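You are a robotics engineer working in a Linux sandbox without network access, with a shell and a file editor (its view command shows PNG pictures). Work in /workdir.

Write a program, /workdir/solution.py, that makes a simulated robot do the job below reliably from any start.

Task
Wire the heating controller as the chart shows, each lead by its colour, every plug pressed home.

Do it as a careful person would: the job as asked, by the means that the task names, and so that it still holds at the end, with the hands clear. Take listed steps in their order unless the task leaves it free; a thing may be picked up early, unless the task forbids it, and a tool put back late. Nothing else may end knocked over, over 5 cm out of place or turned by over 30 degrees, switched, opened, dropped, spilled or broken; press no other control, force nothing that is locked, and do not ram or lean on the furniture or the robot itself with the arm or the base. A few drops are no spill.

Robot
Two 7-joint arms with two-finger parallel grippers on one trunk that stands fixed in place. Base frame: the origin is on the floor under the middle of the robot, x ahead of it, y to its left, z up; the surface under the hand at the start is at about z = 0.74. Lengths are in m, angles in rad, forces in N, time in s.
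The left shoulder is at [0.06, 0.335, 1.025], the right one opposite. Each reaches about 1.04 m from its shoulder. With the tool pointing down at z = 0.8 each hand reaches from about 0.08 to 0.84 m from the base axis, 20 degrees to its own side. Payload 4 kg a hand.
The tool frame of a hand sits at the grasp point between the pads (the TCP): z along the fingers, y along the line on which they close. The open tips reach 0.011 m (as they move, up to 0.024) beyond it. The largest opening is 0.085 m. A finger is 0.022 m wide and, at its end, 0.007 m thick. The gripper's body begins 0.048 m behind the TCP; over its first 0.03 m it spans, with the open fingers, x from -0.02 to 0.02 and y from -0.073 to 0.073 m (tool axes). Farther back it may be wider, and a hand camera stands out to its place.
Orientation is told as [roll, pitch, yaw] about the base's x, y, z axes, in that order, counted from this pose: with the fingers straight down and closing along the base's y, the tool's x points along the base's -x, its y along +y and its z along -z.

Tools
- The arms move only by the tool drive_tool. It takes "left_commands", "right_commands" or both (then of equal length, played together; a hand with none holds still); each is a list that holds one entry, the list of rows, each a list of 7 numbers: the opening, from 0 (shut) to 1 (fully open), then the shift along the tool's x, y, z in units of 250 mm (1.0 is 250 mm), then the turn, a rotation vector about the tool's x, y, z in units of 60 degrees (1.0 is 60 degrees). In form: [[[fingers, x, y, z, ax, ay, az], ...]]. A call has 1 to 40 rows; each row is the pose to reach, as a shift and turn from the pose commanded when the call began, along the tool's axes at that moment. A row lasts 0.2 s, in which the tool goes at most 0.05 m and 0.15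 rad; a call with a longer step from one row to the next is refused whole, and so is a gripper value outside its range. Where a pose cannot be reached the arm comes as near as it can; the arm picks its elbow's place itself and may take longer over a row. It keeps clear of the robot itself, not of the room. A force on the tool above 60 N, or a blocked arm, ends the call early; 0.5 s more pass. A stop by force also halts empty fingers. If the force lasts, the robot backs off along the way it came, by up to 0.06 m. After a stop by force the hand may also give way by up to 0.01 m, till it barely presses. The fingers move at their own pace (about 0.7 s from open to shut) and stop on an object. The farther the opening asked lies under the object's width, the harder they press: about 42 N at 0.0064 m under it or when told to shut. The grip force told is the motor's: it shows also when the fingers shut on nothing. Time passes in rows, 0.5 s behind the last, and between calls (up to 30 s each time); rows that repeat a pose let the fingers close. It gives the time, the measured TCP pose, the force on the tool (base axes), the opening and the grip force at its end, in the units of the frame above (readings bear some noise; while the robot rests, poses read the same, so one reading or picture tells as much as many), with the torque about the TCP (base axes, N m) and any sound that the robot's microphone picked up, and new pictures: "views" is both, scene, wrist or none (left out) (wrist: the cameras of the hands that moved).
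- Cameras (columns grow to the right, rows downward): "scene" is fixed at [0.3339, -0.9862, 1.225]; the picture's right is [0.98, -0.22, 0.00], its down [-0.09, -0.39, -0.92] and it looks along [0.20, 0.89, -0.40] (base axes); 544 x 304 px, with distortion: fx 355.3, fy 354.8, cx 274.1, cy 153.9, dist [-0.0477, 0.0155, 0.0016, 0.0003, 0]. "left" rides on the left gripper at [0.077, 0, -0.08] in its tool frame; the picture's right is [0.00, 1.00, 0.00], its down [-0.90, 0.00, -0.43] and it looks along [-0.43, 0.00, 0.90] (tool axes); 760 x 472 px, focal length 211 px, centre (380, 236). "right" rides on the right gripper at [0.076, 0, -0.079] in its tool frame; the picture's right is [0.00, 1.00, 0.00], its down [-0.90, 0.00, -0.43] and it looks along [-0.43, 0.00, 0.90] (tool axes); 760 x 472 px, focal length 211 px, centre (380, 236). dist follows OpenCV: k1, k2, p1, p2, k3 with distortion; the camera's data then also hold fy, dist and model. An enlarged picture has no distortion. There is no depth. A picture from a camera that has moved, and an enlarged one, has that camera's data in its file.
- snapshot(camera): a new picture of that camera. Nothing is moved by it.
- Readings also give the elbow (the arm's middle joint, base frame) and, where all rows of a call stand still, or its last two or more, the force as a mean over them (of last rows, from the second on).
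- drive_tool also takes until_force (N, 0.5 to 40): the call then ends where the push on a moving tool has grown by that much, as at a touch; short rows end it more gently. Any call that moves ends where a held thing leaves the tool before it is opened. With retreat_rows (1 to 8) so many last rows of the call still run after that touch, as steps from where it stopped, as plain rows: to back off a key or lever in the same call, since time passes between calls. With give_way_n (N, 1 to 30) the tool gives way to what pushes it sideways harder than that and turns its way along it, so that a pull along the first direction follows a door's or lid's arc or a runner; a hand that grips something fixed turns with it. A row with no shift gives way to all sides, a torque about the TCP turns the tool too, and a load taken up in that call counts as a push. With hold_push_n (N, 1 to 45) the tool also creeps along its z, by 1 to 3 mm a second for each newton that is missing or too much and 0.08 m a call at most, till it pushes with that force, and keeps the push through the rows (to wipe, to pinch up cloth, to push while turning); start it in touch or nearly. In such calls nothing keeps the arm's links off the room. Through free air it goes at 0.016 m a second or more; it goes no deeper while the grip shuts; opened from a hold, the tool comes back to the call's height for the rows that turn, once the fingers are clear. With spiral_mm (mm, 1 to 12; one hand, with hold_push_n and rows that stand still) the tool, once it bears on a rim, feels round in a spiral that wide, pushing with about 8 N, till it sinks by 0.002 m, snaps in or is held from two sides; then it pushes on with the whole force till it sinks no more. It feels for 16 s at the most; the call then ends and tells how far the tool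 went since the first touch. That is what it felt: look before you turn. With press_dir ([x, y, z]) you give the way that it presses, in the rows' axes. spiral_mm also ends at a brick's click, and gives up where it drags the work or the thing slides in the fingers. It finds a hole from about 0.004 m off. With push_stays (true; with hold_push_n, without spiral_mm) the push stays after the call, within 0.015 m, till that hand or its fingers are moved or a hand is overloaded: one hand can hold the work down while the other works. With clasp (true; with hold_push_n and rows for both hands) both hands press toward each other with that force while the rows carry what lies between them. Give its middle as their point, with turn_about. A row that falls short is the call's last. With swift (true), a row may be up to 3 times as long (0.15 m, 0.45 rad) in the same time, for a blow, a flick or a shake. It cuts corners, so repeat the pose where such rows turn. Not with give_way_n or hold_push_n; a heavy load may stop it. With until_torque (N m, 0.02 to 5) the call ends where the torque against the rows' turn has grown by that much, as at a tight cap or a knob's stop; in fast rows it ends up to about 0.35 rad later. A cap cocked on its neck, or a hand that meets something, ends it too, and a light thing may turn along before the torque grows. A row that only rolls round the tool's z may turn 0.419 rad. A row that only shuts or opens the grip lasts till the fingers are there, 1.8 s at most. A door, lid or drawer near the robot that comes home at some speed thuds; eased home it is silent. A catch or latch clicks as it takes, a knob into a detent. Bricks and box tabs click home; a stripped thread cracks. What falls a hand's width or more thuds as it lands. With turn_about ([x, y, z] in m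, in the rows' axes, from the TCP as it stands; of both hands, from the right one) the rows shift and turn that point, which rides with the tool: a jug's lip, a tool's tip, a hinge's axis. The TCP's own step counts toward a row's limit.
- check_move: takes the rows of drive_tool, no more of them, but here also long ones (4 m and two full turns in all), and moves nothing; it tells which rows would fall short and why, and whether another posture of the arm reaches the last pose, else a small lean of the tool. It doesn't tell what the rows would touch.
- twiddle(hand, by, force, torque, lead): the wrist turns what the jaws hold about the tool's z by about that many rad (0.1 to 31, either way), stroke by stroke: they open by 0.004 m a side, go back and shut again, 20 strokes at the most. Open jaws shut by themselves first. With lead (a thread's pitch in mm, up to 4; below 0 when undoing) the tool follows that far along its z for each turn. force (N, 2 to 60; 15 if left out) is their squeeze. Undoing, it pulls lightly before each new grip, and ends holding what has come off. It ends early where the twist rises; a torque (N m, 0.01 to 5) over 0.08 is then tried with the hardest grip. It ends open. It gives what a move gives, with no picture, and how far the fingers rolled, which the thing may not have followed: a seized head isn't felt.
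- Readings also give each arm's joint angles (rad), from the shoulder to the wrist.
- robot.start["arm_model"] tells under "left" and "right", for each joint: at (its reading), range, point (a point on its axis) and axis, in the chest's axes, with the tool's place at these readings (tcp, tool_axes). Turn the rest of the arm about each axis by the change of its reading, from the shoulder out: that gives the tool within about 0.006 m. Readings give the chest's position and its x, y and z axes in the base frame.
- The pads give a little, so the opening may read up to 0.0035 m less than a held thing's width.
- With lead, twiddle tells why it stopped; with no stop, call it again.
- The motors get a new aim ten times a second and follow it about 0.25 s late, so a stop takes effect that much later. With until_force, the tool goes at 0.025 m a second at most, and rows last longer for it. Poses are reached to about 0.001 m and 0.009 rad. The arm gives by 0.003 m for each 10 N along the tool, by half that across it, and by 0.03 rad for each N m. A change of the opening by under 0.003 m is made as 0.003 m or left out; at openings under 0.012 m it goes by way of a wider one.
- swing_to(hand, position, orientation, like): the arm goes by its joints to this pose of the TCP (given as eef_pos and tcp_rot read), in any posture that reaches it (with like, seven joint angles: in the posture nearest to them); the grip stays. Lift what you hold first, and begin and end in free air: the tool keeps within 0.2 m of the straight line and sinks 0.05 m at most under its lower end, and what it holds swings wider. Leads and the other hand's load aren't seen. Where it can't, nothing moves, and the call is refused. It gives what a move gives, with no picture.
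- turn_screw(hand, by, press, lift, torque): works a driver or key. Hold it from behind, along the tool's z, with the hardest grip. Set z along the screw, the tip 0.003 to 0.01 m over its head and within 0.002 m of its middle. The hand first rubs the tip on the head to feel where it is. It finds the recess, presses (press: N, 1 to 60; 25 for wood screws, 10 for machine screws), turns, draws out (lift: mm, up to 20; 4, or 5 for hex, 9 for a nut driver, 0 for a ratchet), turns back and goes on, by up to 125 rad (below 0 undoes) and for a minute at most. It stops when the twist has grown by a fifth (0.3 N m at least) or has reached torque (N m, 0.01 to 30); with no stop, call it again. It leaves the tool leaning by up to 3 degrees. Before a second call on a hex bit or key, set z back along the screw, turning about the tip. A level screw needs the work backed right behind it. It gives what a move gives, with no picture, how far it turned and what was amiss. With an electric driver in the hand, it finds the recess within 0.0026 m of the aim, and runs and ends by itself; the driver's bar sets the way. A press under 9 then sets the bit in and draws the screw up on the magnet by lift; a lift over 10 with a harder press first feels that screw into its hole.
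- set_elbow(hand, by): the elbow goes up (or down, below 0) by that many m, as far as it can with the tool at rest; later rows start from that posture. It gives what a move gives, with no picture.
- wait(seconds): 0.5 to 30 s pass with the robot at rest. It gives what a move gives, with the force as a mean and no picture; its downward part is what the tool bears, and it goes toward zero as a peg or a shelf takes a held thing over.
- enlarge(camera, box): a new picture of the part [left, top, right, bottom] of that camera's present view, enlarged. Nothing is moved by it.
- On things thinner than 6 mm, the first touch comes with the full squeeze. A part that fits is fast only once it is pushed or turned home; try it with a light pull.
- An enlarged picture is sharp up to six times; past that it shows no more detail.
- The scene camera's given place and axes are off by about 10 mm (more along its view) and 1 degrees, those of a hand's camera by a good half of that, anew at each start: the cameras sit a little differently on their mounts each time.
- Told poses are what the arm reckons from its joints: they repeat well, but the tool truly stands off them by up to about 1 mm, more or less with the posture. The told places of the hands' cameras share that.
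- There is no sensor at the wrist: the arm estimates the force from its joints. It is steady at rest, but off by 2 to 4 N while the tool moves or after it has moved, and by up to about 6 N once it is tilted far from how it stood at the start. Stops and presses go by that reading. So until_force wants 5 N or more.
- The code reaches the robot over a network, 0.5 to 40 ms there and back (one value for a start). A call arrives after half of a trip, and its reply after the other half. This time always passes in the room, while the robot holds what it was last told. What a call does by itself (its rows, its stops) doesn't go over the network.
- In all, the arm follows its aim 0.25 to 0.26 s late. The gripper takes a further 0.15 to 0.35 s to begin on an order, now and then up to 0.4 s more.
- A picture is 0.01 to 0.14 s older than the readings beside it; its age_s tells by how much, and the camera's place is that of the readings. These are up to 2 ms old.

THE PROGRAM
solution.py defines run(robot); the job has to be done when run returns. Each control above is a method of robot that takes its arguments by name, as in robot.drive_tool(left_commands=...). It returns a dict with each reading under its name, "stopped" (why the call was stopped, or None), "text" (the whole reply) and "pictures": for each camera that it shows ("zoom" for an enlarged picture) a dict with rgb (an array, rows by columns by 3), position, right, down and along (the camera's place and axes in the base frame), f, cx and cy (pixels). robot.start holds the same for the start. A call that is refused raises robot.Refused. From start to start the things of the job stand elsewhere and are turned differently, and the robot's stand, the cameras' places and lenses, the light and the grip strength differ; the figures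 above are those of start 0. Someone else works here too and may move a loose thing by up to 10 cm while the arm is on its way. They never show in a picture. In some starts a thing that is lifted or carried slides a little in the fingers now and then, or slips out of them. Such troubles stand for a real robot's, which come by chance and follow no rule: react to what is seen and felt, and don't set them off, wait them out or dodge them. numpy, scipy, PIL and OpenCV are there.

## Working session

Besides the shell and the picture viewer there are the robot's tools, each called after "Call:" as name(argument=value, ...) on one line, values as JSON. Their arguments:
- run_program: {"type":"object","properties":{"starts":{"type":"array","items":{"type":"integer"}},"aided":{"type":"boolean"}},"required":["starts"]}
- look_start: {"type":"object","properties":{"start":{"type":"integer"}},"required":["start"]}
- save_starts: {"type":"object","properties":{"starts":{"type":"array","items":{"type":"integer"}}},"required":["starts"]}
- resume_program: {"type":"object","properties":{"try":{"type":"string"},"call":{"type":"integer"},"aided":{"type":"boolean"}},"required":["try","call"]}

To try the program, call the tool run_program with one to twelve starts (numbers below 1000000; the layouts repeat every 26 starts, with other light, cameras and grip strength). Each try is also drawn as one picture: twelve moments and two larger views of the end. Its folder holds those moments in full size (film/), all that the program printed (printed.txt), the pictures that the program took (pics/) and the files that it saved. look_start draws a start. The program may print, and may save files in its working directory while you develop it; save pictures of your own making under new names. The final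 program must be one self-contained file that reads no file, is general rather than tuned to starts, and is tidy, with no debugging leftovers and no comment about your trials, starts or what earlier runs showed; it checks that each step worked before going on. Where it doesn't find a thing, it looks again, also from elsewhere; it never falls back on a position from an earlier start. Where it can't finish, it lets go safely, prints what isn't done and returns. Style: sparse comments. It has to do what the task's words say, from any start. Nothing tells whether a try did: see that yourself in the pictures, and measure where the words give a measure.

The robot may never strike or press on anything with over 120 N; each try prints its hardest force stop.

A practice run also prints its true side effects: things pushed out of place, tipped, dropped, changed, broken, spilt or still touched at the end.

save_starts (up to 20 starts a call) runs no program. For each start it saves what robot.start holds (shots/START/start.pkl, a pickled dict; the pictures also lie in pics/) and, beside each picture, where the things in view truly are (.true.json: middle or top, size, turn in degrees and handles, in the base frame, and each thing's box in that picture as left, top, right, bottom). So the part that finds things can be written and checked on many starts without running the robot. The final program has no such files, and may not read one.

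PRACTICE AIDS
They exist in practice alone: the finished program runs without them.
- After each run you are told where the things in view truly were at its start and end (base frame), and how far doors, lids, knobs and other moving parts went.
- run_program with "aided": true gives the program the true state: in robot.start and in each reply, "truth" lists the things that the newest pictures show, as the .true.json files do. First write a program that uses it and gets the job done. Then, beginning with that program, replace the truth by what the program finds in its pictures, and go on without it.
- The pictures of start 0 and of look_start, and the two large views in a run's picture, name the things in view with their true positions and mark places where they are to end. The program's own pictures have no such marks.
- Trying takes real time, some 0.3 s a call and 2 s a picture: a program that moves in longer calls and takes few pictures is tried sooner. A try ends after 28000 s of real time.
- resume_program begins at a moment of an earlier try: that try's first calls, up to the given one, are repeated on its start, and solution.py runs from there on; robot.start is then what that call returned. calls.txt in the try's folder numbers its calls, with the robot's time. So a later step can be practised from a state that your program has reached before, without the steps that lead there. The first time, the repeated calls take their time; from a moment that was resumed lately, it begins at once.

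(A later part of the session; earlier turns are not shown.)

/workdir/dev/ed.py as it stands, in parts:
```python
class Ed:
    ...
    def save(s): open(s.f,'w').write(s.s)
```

```bash
cd /workdir && sed -n 960,1422p solution.py
```

```text
        rig, other = self.rig, other_than(hand)
        rig.opening[hand] = opening
        above = pose.shifted(max(0.0, min(0.93, rig.aim[hand].p[2]) - pose.p[2]) * np.array([-0.5, 0, 1]))
        stop = rig.drive({hand: [rig.aim[hand]] * 2 + [above, pose], other: [self.parked(other)]}, dwell=2)
        if stop or np.linalg.norm(rig.pose(hand).p - pose.p) > 0.004:
            raise Trouble("the hand did not get to its place")

    def lower(self, hand, pose):
        """Comes straight down to a pose, ready to stop at a touch. Returns by how much it stayed above."""
        rig = self.rig
        rig.move(hand, pose.shifted(0.05 * UP), step=0.02, dwell=1)
        rig.move(hand, pose, step=0.005, until_force=8, touching=True)
        return rig.pose(hand).p[2] - pose.p[2]

    def let_go(self):
        rig = self.rig
        for hand in HANDS:
            if rig.pose(hand).p[2] < 0.89:
                if rig.opening[hand] == 0:
                    rig.grip(hand, self.CORD_OPENING if rig.width(hand) < 0.008 else self.PLUG_OPENING)
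                rig.move(hand, rig.aim[hand].shifted(0.045 * UP), step=0.015)
                rig.move(hand, rig.aim[hand].shifted([-0.02, 0, max(0.01, 0.92 - rig.aim[hand].p[2])]))

    # Looking

    def hover_both(self, x, y, z):
        self.rig.opening = dict.fromkeys(HANDS, FULL_OPENING)
        self.rig.drive({hand: [self.row @ tool_at([x, y * sign, z])] for hand, sign in HANDS.items()}, dwell=2)

    def table_map(self, view, scale):
        table = TableMap(view, self.row, scale)
        for socket in self.seated:
            table.leave_out(Plug(COLOUR_AT[socket], self.home(socket)))
        return table

    def overview(self):
        """Looks over the table, from other places too while a plug is missing."""
        maps, found = [], {colour: [] for colour in CHART}
        for x, y, z in ((-0.125, 0.24, 0.245), (-0.17, 0.14, 0.22), (-0.06, 0.33, 0.22), (-0.04, 0.12, 0.2),
                        (-0.21, 0.33, 0.25)):
            self.hover_both(x, y, z)
            for hand in HANDS:
                maps.append(self.table_map(self.rig.look(hand, 1.75, place=(0.5, 0)), 0.001))
                for colour, ends in CHART.items():
                    if not self.seated.issuperset(ends):
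                        found[colour] = distinct(found[colour] + maps[-1].plugs(colour))[:len(set(ends) - self.seated)]
            clear = sum(plug.quality > 0.35 for plugs in found.values() for plug in plugs)
            if clear + len(self.seated) == len(SOCKETS):
                break
        scene = Scene(maps, {socket: self.home(socket) for socket in SOCKETS})
        for colour, ends in CHART.items():
            orders = itertools.permutations(sorted(set(ends) - self.seated))
            plugs = min((dict(zip(order, found[colour])) for order in orders), key=lambda plugs: sum(
                (self.row.local(plug.pose.p)[1] - SOCKETS[socket]) ** 2 for socket, plug in plugs.items()))
            known = {end: Plug(colour, self.home(end)) for end in self.seated.intersection(ends)} | plugs
            for socket, other in (ends, ends[::-1]):
                if socket in plugs:
                    scene.add_seen(socket, plugs[socket])
                # A faint plug that keeps giving trouble may be no more than a crossing of cords.
                doubted = socket in plugs and plugs[socket].quality < 0.45 and self.failures[socket] % 4 == 2
                if (doubted or socket not in known) and other in known:
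                    scene.add_unseen(socket, known[other])
        return scene

    def inspect(self):
        """Looks at each plug in its socket. Returns those that may not be home, with how far they seem out."""
        rig = self.rig
        guesses = np.array([[x, y, 0, 0, 0] for x in np.arange(-9, 2.1, 0.5) for y in (-0.7, 0, 0.7)])
        depths = {}
        for side, inner in ((0.34, False), (0.125, True)):
            self.hover_both(-0.01, side, 0.146)
            for socket in sorted(self.seated):
                if (abs(SOCKETS[socket]) < 0.24) == inner:
                    view = rig.look(hand_for(SOCKETS[socket]), 6, self.home(socket, 0.006).p)
                    fit = EdgeFit(view, COLOUR_AT[socket], self.home(socket), HALF_LENGTH)
                    _, offsets, score = fit.best(guesses, np.array([3.0, 0.5, 0.15, 1.5, 0.7]))
                    if score > 0.3:
                        depths[socket] = 0.001 * offsets[0]
        slope = 0.0
        if len(depths) >= 8:
            # So many seated plugs show the row's heading better than the empty sockets did.
            slope = np.clip(theilslopes([*depths.values()], [*map(SOCKETS.get, depths)])[0], -0.006, 0.006)
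            self.row = self.row @ Pose(np.zeros(3), facing(-slope))
        doubtful = dict.fromkeys(self.seated.difference(depths), 0.0)
        for hand in HANDS:
            seen = {socket: depth - slope * SOCKETS[socket] for socket, depth in depths.items()
                    if hand_for(SOCKETS[socket]) == hand}
            # A camera's own error shifts all the plugs that it sees alike.
            usual = np.clip(np.median([*seen.values(), 0.0]), 0, 0.0015)
            outs = {socket: usual - depth for socket, depth in seen.items()}
            doubtful.update({socket: min(out, 0.009) for socket, out in outs.items()
                             if out > (0.0015 if socket in self.felt_home else 0.0007)})
        return doubtful

    # Picking

    def choose_grasp(self, plug, socket):
        middle = (plug.pose.p[1] + self.home(socket).p[1]) / 2
        for tilt in self.TILTS:
            grasp = pinch_at(plug.pose.p, plug.pose.yaw, tilt, 0.001)
            pressed = self.home(socket) @ level_hold(tilt, 0.001).inverse()
            hand = self.hand_to_go(middle, grasp.shifted(0.1 * UP), grasp, grasp.shifted(0.06 * UP),
                                   pressed.shifted(0.04 * UP), pressed)
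            if hand:
                return hand, tilt
        raise Blocked("no hand can take the plug where it lies")

    def close_look(self, hand, tilt, plug):
        """Hovers over the plug till it is seen where it was expected."""
        for _ in range(3):
            hover = pinch_at(plug.pose.p, plug.pose.yaw, tilt, 0.1)
            if not self.clear_of_row(hover.shifted(-0.1 * UP)):
                break
            self.approach(hand, hover)
            table = self.table_map(self.rig.look(hand, 4.5, plug.pose.p), 0.0004)
            options = [(np.linalg.norm(seen.pose.p - plug.pose.p), seen) for seen in table.plugs(plug.colour)]
            off, seen = min(options, key=lambda option: option[0], default=(np.inf, plug))
            turned = abs(wrap(seen.pose.yaw - plug.pose.yaw))
            if off > 0.04 or turned > rad(45):
                break
            if off < 0.008 and turned < rad(10):
                return seen, table
            plug = seen
        raise Trouble("the plug is not where it was seen")

    def under_cord(self, plug, table):
        """Whether a cord lies on the plug, or hangs where the fingers would come down."""
        strangers = table.strangers(plug)
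        if any_within(strangers, (-0.015, 0.018), (0, 0.0068)) and any_within(strangers, (-0.011, 0.015), (0, 0.006)):
            return True
        for socket in self.seated:
            cord = table.places[table.masks[COLOUR_AT[socket]] & ~table.covered_by(plug.pose, 0.004)]
            raised = cord[gaps(cord, [self.home(socket).p]) < RAISED_REACH - 0.02]
            if any_within(plug.pose.local(raised), (-0.012, 0.024), (0, 0.022)):
                return True
        return False

    def free_part(self, plug, tilt, table):
        """How far ahead of the plug's middle the fingers find room between it and other plugs, or None."""
        neighbours = table.strangers(plug, 0.004)
        for ahead in (0.0, -0.003, -0.006, -0.009, 0.004, 0.008, 0.012, 0.016):
            if (not any_within(neighbours, (ahead - 0.0135, ahead + 0.0135), (0, 0.0195))
                    and self.clear_of_row(pinch_at(plug.pose.point([ahead, 0, 0]), plug.pose.yaw, tilt, 0))):
                return ahead
        return None

    def pick(self, hand, tilt, plug, ahead, table):
        """Takes the plug by its sides and lifts it. Returns its pose in the hand."""
        rig = self.rig
        strangers = table.strangers(plug)
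        crowded = any_within(strangers, (ahead - 0.017, ahead + 0.017), (0.006, 0.024))
        clearance = 0.0048 if crowded else 0.0015
        grasp = pinch_at(plug.pose.point([ahead, 0, 0]), plug.pose.yaw, tilt, clearance)
        short = self.lower(hand, grasp)
        if short + clearance > 0.0085:
            raise Blocked("the fingers met something beside the plug")
        if crowded:
            # Squeezed hard together with a cord, a plug can shoot out of the fingers.
            rig.grip(hand, 2 * HALF_WIDTH + 0.001)
            if rig.reading[hand + "_finger_force"] > 2.5:
                rig.grip(hand, self.PLUG_OPENING)
                raise Blocked("a cord lies between a finger and the plug")
        rig.grip(hand, 0)
        held = level_hold(tilt, clearance + rig.pose(hand).p[2] - grasp.p[2], ahead)
        if rig.width(hand) < 0.0132:
            raise Trouble("the fingers missed the plug")
        if rig.width(hand) > 0.0165:
            raise Blocked("the fingers did not shut on the plug alone")
        if any_within(strangers, (0.013, 0.028), (0, 0.004)):
            rig.move(hand, rig.aim[hand].shifted(-0.025 * plug.pose.R[:, 0] + 0.002 * UP), step=0.01)
        self.carry(hand, rig.aim[hand].shifted((self.CARRY_Z - LYING_Z) * UP))
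        return held

    def carry(self, hand, *path, step=0.02, **options):
        stop = self.rig.move(hand, *path, step=step, dwell=1, **options)
        if self.rig.width(hand) < 0.012:
            raise Moved("the plug slipped out of the fingers")
        if stop:
            raise Blocked("the plug was held back on its way")

    def astray(self, place):
        """How far a place is outside the part of the table where plugs are easy to take."""
        x, y, _ = self.row.local(place)
        return max(0.0, 0.07 - TABLE_DEPTH - x, x + 0.08, abs(y) - 0.48)

    def slack(self, colour, place):
        """How much cord is left over between the lead's seated plug, if any, and a place."""
        anchors = [self.home(end).point([BOOT_END, 0, 0]) for end in self.seated.intersection(CHART[colour])]
        return CORD_LENGTH - gaps([place], anchors)[0] if anchors else np.inf

    def set_down(self, hand, pose, held):
        rig = self.rig
        down = pose.shifted(0.003 * UP) @ held.inverse()
        up = rig.aim[hand].shifted([-0.02, 0, max(0.0, self.CARRY_Z - (rig.aim[hand] @ held).p[2])])
        rig.move(hand, up, down.shifted((self.CARRY_Z - LYING_Z) * UP), step=0.02)
        self.lower(hand, down)

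    def open_place(self, hand, plug, held, scene):
        """Where to lay a held plug so that there is room round it."""
        everything = cKDTree(np.vstack(list(scene.points.values())))
        options = []
        for way, length in itertools.product(rad(np.arange(0, 360, 20)), (0.04, 0.06, 0.08, 0.1)):
            pose = Pose(plug.pose.p + length * facing(way)[:, 0], facing(np.clip(plug.pose.yaw, -0.6, 0.6)))
            if not self.astray(pose.p) and self.slack(plug.colour, pose.p) > 0.08:
                room = everything.query(pose.point(np.outer([-0.012, 0.012], [1, 0, 0])))[0].min()
                options.append((min(room, 0.035) - 0.05 * length + 0.005 * np.cos(way - plug.pose.yaw), pose))
        for _, pose in sorted(options, key=lambda option: -option[0])[:8]:
            if self.can_go(hand, pose @ held.inverse()):
                return pose
        return plug.pose

    def best_pull(self, plug, grasp, length, others, snags):
        """The worth and the shift of the pull, on the cord that far from the plug, that frees it best."""
        options = []
        for way, far in itertools.product(rad(np.arange(0, 360, 15)), (0.04, 0.06, 0.08, 0.1, 0.12, 0.15)):
            heading = facing(way)[:, 0]
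            end = grasp.shifted(far * heading)
            line = (plug.pose.p - end.p) * [1, 1, 0]
            drawn = np.linalg.norm(line) - length
            if (drawn < 0.025 or self.row.local(end.p)[0] < 0.01 - TABLE_DEPTH
                    or self.slack(plug.colour, end.p) < length + 0.015 or not self.clear_of_row(end)):
                continue
            trailing = Pose(plug.pose.p - drawn * line / np.linalg.norm(line), facing(np.arctan2(line[1], line[0])))
            room = min(others.query(trailing.point(np.outer([-0.015, 0, 0.015], [1, 0, 0])))[0].min(), 0.035)
            path = np.outer(np.arange(0.008, far + 0.01, 0.004), heading) + [*grasp.p[:2], LYING_Z]
            passage = min(others.query(path)[0].min(), 0.016)
            swing = 0.01 * wrap(trailing.yaw - plug.pose.yaw) ** 2 + 0.003 * trailing.yaw ** 2
            behind = np.arange(0, length + PIN_TIP, 0.004)
            caught = snags.query(trailing.point(np.outer(PIN_TIP - behind, [1, 0, 0])))[0] < 0.005
            undone = 0.03 * caught.any() + 0.8 * behind[caught].max(initial=0) + 2 * self.astray(trailing.p)
            options.append((room + 8 * passage - 0.05 * far - swing - undone, far * heading))
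        return max(options, key=lambda option: option[0], default=(None, None))

    def tugs(self, socket, scene):
        """The ways to draw a plug into the open by its cord, the best first: the hand's pose and its shift."""
        plug, cord, view = scene.plugs[socket], scene.cords[socket], scene.views[socket]
        own = scene.points[plug.colour]
        shown = gaps(cord, own) < 0.004
        own = own[gaps(own, np.vstack([cord, plug.pose.point(np.outer([-0.015, 0, 0.015], [1, 0, 0]))])) > 0.012]
        strangers = np.vstack([np.zeros(3), *{**scene.points, plug.colour: own}.values()])
        behind = scene.snags(socket)
        snags = cKDTree(np.vstack([np.zeros(3), *(scene.points[colour] for colour in behind)]))
        options = []
        for index in range(3 + int(max([0, *behind.values()]) / 0.005), len(cord) - 2):
            along = (cord[index - 1] - cord[index + 1]) / 0.01
            # Pushed across the part of itself that turns back, the cord would make a loop.
            returning = cord[index + 1:][np.diff(cord[index:], axis=0) @ along > -0.0015]
            others = cKDTree(np.vstack([strangers, returning]))
            along *= 1 if along[0] > -0.2 else -1
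            place = view.cast(view.project(cord[index]), TABLE_Z + CORD_RADIUS)
            grasp = pinch_at(place, np.arctan2(along[1], along[0]), 0, 0.0005)
            worth, shift = self.best_pull(plug, grasp, 0.005 * index - BOOT_END, others, snags)
            if shift is not None and shown[index] and self.clear_of_row(grasp):
                room = others.query(cord[index - 2:index + 3])[0].min()
                worth += 8 * min(room, 0.015) + min(room, 0.022) - 0.0007 * index
                worth -= np.clip(0.12 - 4 * gaps(self.vain_tugs, [place]), 0, None).sum() if self.vain_tugs else 0
                options.append((worth, grasp, shift))
        return [option[1:] for option in sorted(options, key=lambda option: -option[0])]

    def pull_free(self, socket, scene):
        rig, plug = self.rig, scene.plugs[socket]
        for grasp, shift in self.tugs(socket, scene):
            hand = hand_for(grasp.p[1] + shift[1] / 2)
            if self.can_go(hand, grasp.shifted(0.1 * UP), grasp, grasp.shifted(shift)):
                break
        else:
            raise Trouble("the cord cannot be taken either")
        spot = Pose(np.array([*grasp.p[:2], LYING_Z]), grasp.R @ TOOL_DOWN)
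        self.vain_tugs.append(spot.p)
        self.approach(hand, grasp.shifted(0.1 * UP), self.CORD_OPENING)
        table = self.table_map(rig.look(hand, 4.5, spot.p), 0.0004)
        cord = within(spot.local(table.places[table.masks[plug.colour]]), (-0.008, 0.008), (0, 0.009))
        if len(cord) < 100:
            raise Trouble("the cord is not where it was seen")
        grasp = grasp.shifted(np.median(cord[:, 1]) * spot.R[:, 1])
        if self.lower(hand, grasp) > 0.003:
            raise Trouble("the fingers met something beside the cord")
        rig.grip(hand, 0)
        if not 0.001 < rig.width(hand) < 0.0075:
            raise Trouble("the fingers did not shut on the cord alone")
        # Raised by its cord the plug dips its nose, so that a cord on top slides over it and does not jam behind it.
        rig.move(hand, grasp.shifted(0.03 * UP), step=0.006)
        path = grasp.shifted(shift + 0.03 * UP), grasp.shifted(shift + 0.012 * UP)
        if not rig.move(hand, *path, step=0.004, until_force=6.5 if self.failures[socket] < 3 else 16):
            self.vain_tugs.pop()

    # Plugging in

    def check_hold(self, hand, colour, held):
        """The plug's pose in the hand if the camera makes it out; small differences from the felt one are noise."""
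        expected = self.rig.pose(hand) @ held
        seen, offsets, score = held_plug(self.rig.look(hand, 6, expected.p), colour, expected)
        tip = expected.local(seen.point([PIN_TIP, 0, 0])) - [PIN_TIP, 0, 0]
        if score < 0.3:
            return None
        if abs(tip[0]) < 0.002 and abs(tip[2]) < 0.0015 and abs(offsets[4]) < 2.5:
            return held
        return held @ Pose(offsets[:3] * [0.001, 0, 0.001], facing(0, rad(offsets[4])))

    def press(self, hand, socket, held, aside=(0.0, 0.0), entered=False):
        """Pushes the plug at its socket, with a wiggle if it binds. Returns whether it went home.

        A plug that has entered the socket before may go home without a snap.
        """
        rig = self.rig
        heard = len(rig.sounds)
        mouth = Pose(np.array([HALF_LENGTH, 0, 0]), np.eye(3))

        def push(beyond, pitch=0.0):
            aim = self.home(socket) @ mouth @ Pose(np.array([beyond, *aside]), facing(0, rad(pitch))) @ mouth.inverse()
            stop = rig.move(hand, aim @ held.inverse(), step=0.003, dwell=1, touching=True)
            out = -self.home(socket).local((rig.pose(hand) @ held).p)[0]
            return np.inf if stop or rig.width(hand) < 0.012 else out

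        def snapped():
            return "snap" in rig.sounds[heard:]

        out = push(0.0)
        if out < 0.0078 or snapped():
            out = push(0.011)
            for pitch in (5, -5):
                if 0.0015 < out < 0.0078 and not snapped():
                    out = push(0.011, pitch)
        rig.relax(hand)
        return out < 0.004 if snapped() else entered and out < 0.0015

    def insert(self, hand, socket, held, pull):
        """Carries the plug to its socket, pulling on the cords no harder than that, and presses it in."""
        rig = self.rig
        before = self.home(socket, self.STAND_OFF) @ held.inverse()
        above = before.shifted((self.CARRY_Z - self.row.p[2]) * UP)
        self.carry(hand, above.shifted(-0.03 * self.row.R[:, 0]), above, step=0.025, until_force=pull)
        self.carry(hand, before, step=0.012)
        for misses, aside in enumerate(np.array([(0, 0), (0, 0), (0, -2.5), (0, 2.5), (2.5, 0), (-2.5, 0)]) * 0.001):
            seen = self.check_hold(hand, COLOUR_AT[socket], held)
            held = seen or held
            pressed = self.home(socket) @ held.inverse()
            if (misses and not seen) or not self.clear_of_row(pressed) or not rig.reaches({hand: [pressed]}):
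                raise Trouble("the plug sits too askew in the fingers")
            before = self.home(socket, self.STAND_OFF) @ held.inverse()
            self.carry(hand, before.shifted(self.row.R @ [0.008, *aside]), step=0.008)
            if self.press(hand, socket, held, aside):
                return
            self.carry(hand, rig.pose(hand).shifted(-0.016 * self.row.R[:, 0]), before, step=0.005)
        raise Trouble("the plug does not go into its socket")

    def wire(self, socket, scene):
        """Takes a loose plug to its socket. Where freeing it has not helped, it is tried as it lies."""
        as_it_lies = self.failures[socket] % 6 == 5
        if not scene.plugs[socket].quality:
            raise Blocked("the plug is not to be seen")
        if scene.snags(socket) and not as_it_lies:
            raise Blocked("its cord runs under another lead")
        hand, tilt = self.choose_grasp(scene.plugs[socket], socket)
        plug, table = self.close_look(hand, tilt, scene.plugs[socket])
        ahead = self.free_part(plug, tilt, table)
        if not as_it_lies:
            if self.under_cord(plug, table):
                raise Blocked("the plug is under a cord")
            if ahead is None:
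                raise Blocked("another plug lies against it")
        ahead = ahead or 0.0
        held = self.pick(hand, tilt, plug, ahead, table)
        if ahead > 0:
            self.set_down(hand, self.open_place(hand, plug, held, scene), held)
            raise Moved("it could be taken by its front only, and was laid in the open")
        try:
            self.insert(hand, socket, held, 16 if as_it_lies else 8)
        except Blocked:
            self.set_down(hand, plug.pose, held)
            raise
        except Trouble:
            if self.rig.width(hand) > 0.012:
                nearby = self.home(socket, 0.13).shifted((LYING_Z - self.row.p[2]) * UP)
                self.set_down(hand, self.open_place(hand, Plug(plug.colour, nearby), held, scene), held)
            raise
        self.seated.add(socket)

    def press_again(self, socket, out):
        """Feels for the plug in a socket and presses it home; an empty socket is to be wired anew."""
        rig = self.rig
        held = level_hold(self.TILTS[0], 0.003)
        grasp = self.home(socket, out) @ held.inverse()
        hand = self.hand_to_go(grasp.p[1], grasp.shifted(0.1 * UP), grasp)
        if not hand:
            raise Trouble("no hand reaches the socket")
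        for opening in (self.PLUG_OPENING, 0.035):
            self.approach(hand, grasp.shifted(0.1 * UP), opening)
            if self.lower(hand, grasp) < 0.005:
                break
            self.let_go()
        else:
            raise Trouble("the fingers met something beside the socket")
        rig.grip(hand, 0)
        if rig.width(hand) < 0.012:
            self.seated.remove(socket)
        elif self.press(hand, socket, held, entered=True):
            self.felt_home.add(socket)
        else:
            raise Trouble("the plug does not go home")

    def attempt(self, socket, step, *arguments):
        """Runs a step and leaves the hands open and raised. Returns the trouble it met, or None."""
        try:
            step(socket, *arguments)
        except (Trouble, self.rig.robot.Refused) as trouble:
            print(f"{COLOUR_AT[socket]} plug, {socket}: {trouble}")
            return trouble
        finally:
            self.let_go()
        return None

    def wire_loose(self):
        while len(self.seated) < len(SOCKETS) and self.failures.total() < 40:
            scene = self.overview()
            if not scene.plugs:
                return
            planner = Planner(scene, self.failures)
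            socket = planner.next_socket()
            self.rig.sounds = ""
            self.felt_home.clear()
            trouble = self.attempt(socket, self.wire, scene)
            if trouble:
                self.failures[socket] += 1
                if isinstance(trouble, Blocked) or (self.failures[socket] % 2 == 0 and not isinstance(trouble, Moved)):
                    self.attempt(socket, self.pull_free, scene)
            if "pop" in self.rig.sounds and len(self.seated) < len(SOCKETS):
                self.secure()

    def secure(self):
        """Presses home whatever has worked loose. Returns whether all seated plugs were found home."""
        doubtful = self.inspect()
        self.unsure = {socket for socket, out in sorted(doubtful.items())
                       if self.attempt(socket, self.press_again, out)}
        return not doubtful

    def run(self):
        rig = self.rig
        rig.drive({hand: [tool_at([0.42, 0.3 * sign, 1.0])] for hand, sign in HANDS.items()}, dwell=1)
        for hand in HANDS:
            rig.take_posture(hand)
        self.row = Survey(rig).run()
        for _ in range(4):
            self.wire_loose()
            if self.secure() and len(self.seated) == len(SOCKETS):
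                break

    def withdraw(self):
        self.let_go()
        self.rig.opening = dict.fromkeys(HANDS, FULL_OPENING)
        self.rig.drive({hand: [self.rig.aim[hand].shifted(0.05 * UP), tool_at([0.42, 0.3 * sign, 1.0])]
                        for hand, sign in HANDS.items()})


def run(robot):
    job = Job(Rig(robot))
    try:
        job.run()
    except (Trouble, robot.Refused) as trouble:
        print("Stopped:", trouble)
    job.withdraw()
    missing = [f"{COLOUR_AT[socket]} plug to {socket}" for socket in SOCKETS if socket not in job.seated - job.unsure]
    print("Not done: " + ", ".join(missing) if missing else "All twelve plugs are home.")
```

```bash
cd /workdir && cat > tmp/endpics.py <<'EOF'
import sys, glob, os
from PIL import Image, ImageDraw
run=sys.argv[1]
dirs=sorted(glob.glob(f'runs/{run}_start*'))
W,H=210,130
rows=[]
for d in dirs:
    pics=sorted(glob.glob(d+'/pics/*_zoom.png'), key=lambda p:int(os.path.basename(p).split('_')[0]))[-12:]
    # inspection order: outer sorted (hall valve, heating pump, outdoor sensor, room thermostat), inner sorted (port1..6, study valve, tank sensor)
    rows.append((d,[pics[2],pics[3],pics[9]]))
im=Image.new('RGB',(W*6,H*((len(rows)+1)//2)))
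dr=ImageDraw.Draw(im)
for i,(d,ps) in enumerate(rows):
    for j,p in enumerate(ps):
        a=Image.open(p).convert('RGB'); w,h=a.size
        a=a.crop((w*0.2,h*0.2,w*0.8,h*0.8)).resize((W,H),Image.LANCZOS)
        im.paste(a,((i%2*3+j)*W,i//2*H))
    dr.text((i%2*3*W+2,i//2*H+2),d.split('start')[1],fill=(255,255,0))
im.save(f'tmp/endpics_{run}.png')
EOF
python3 tmp/endpics.py 044
```

```text
(no output)
```

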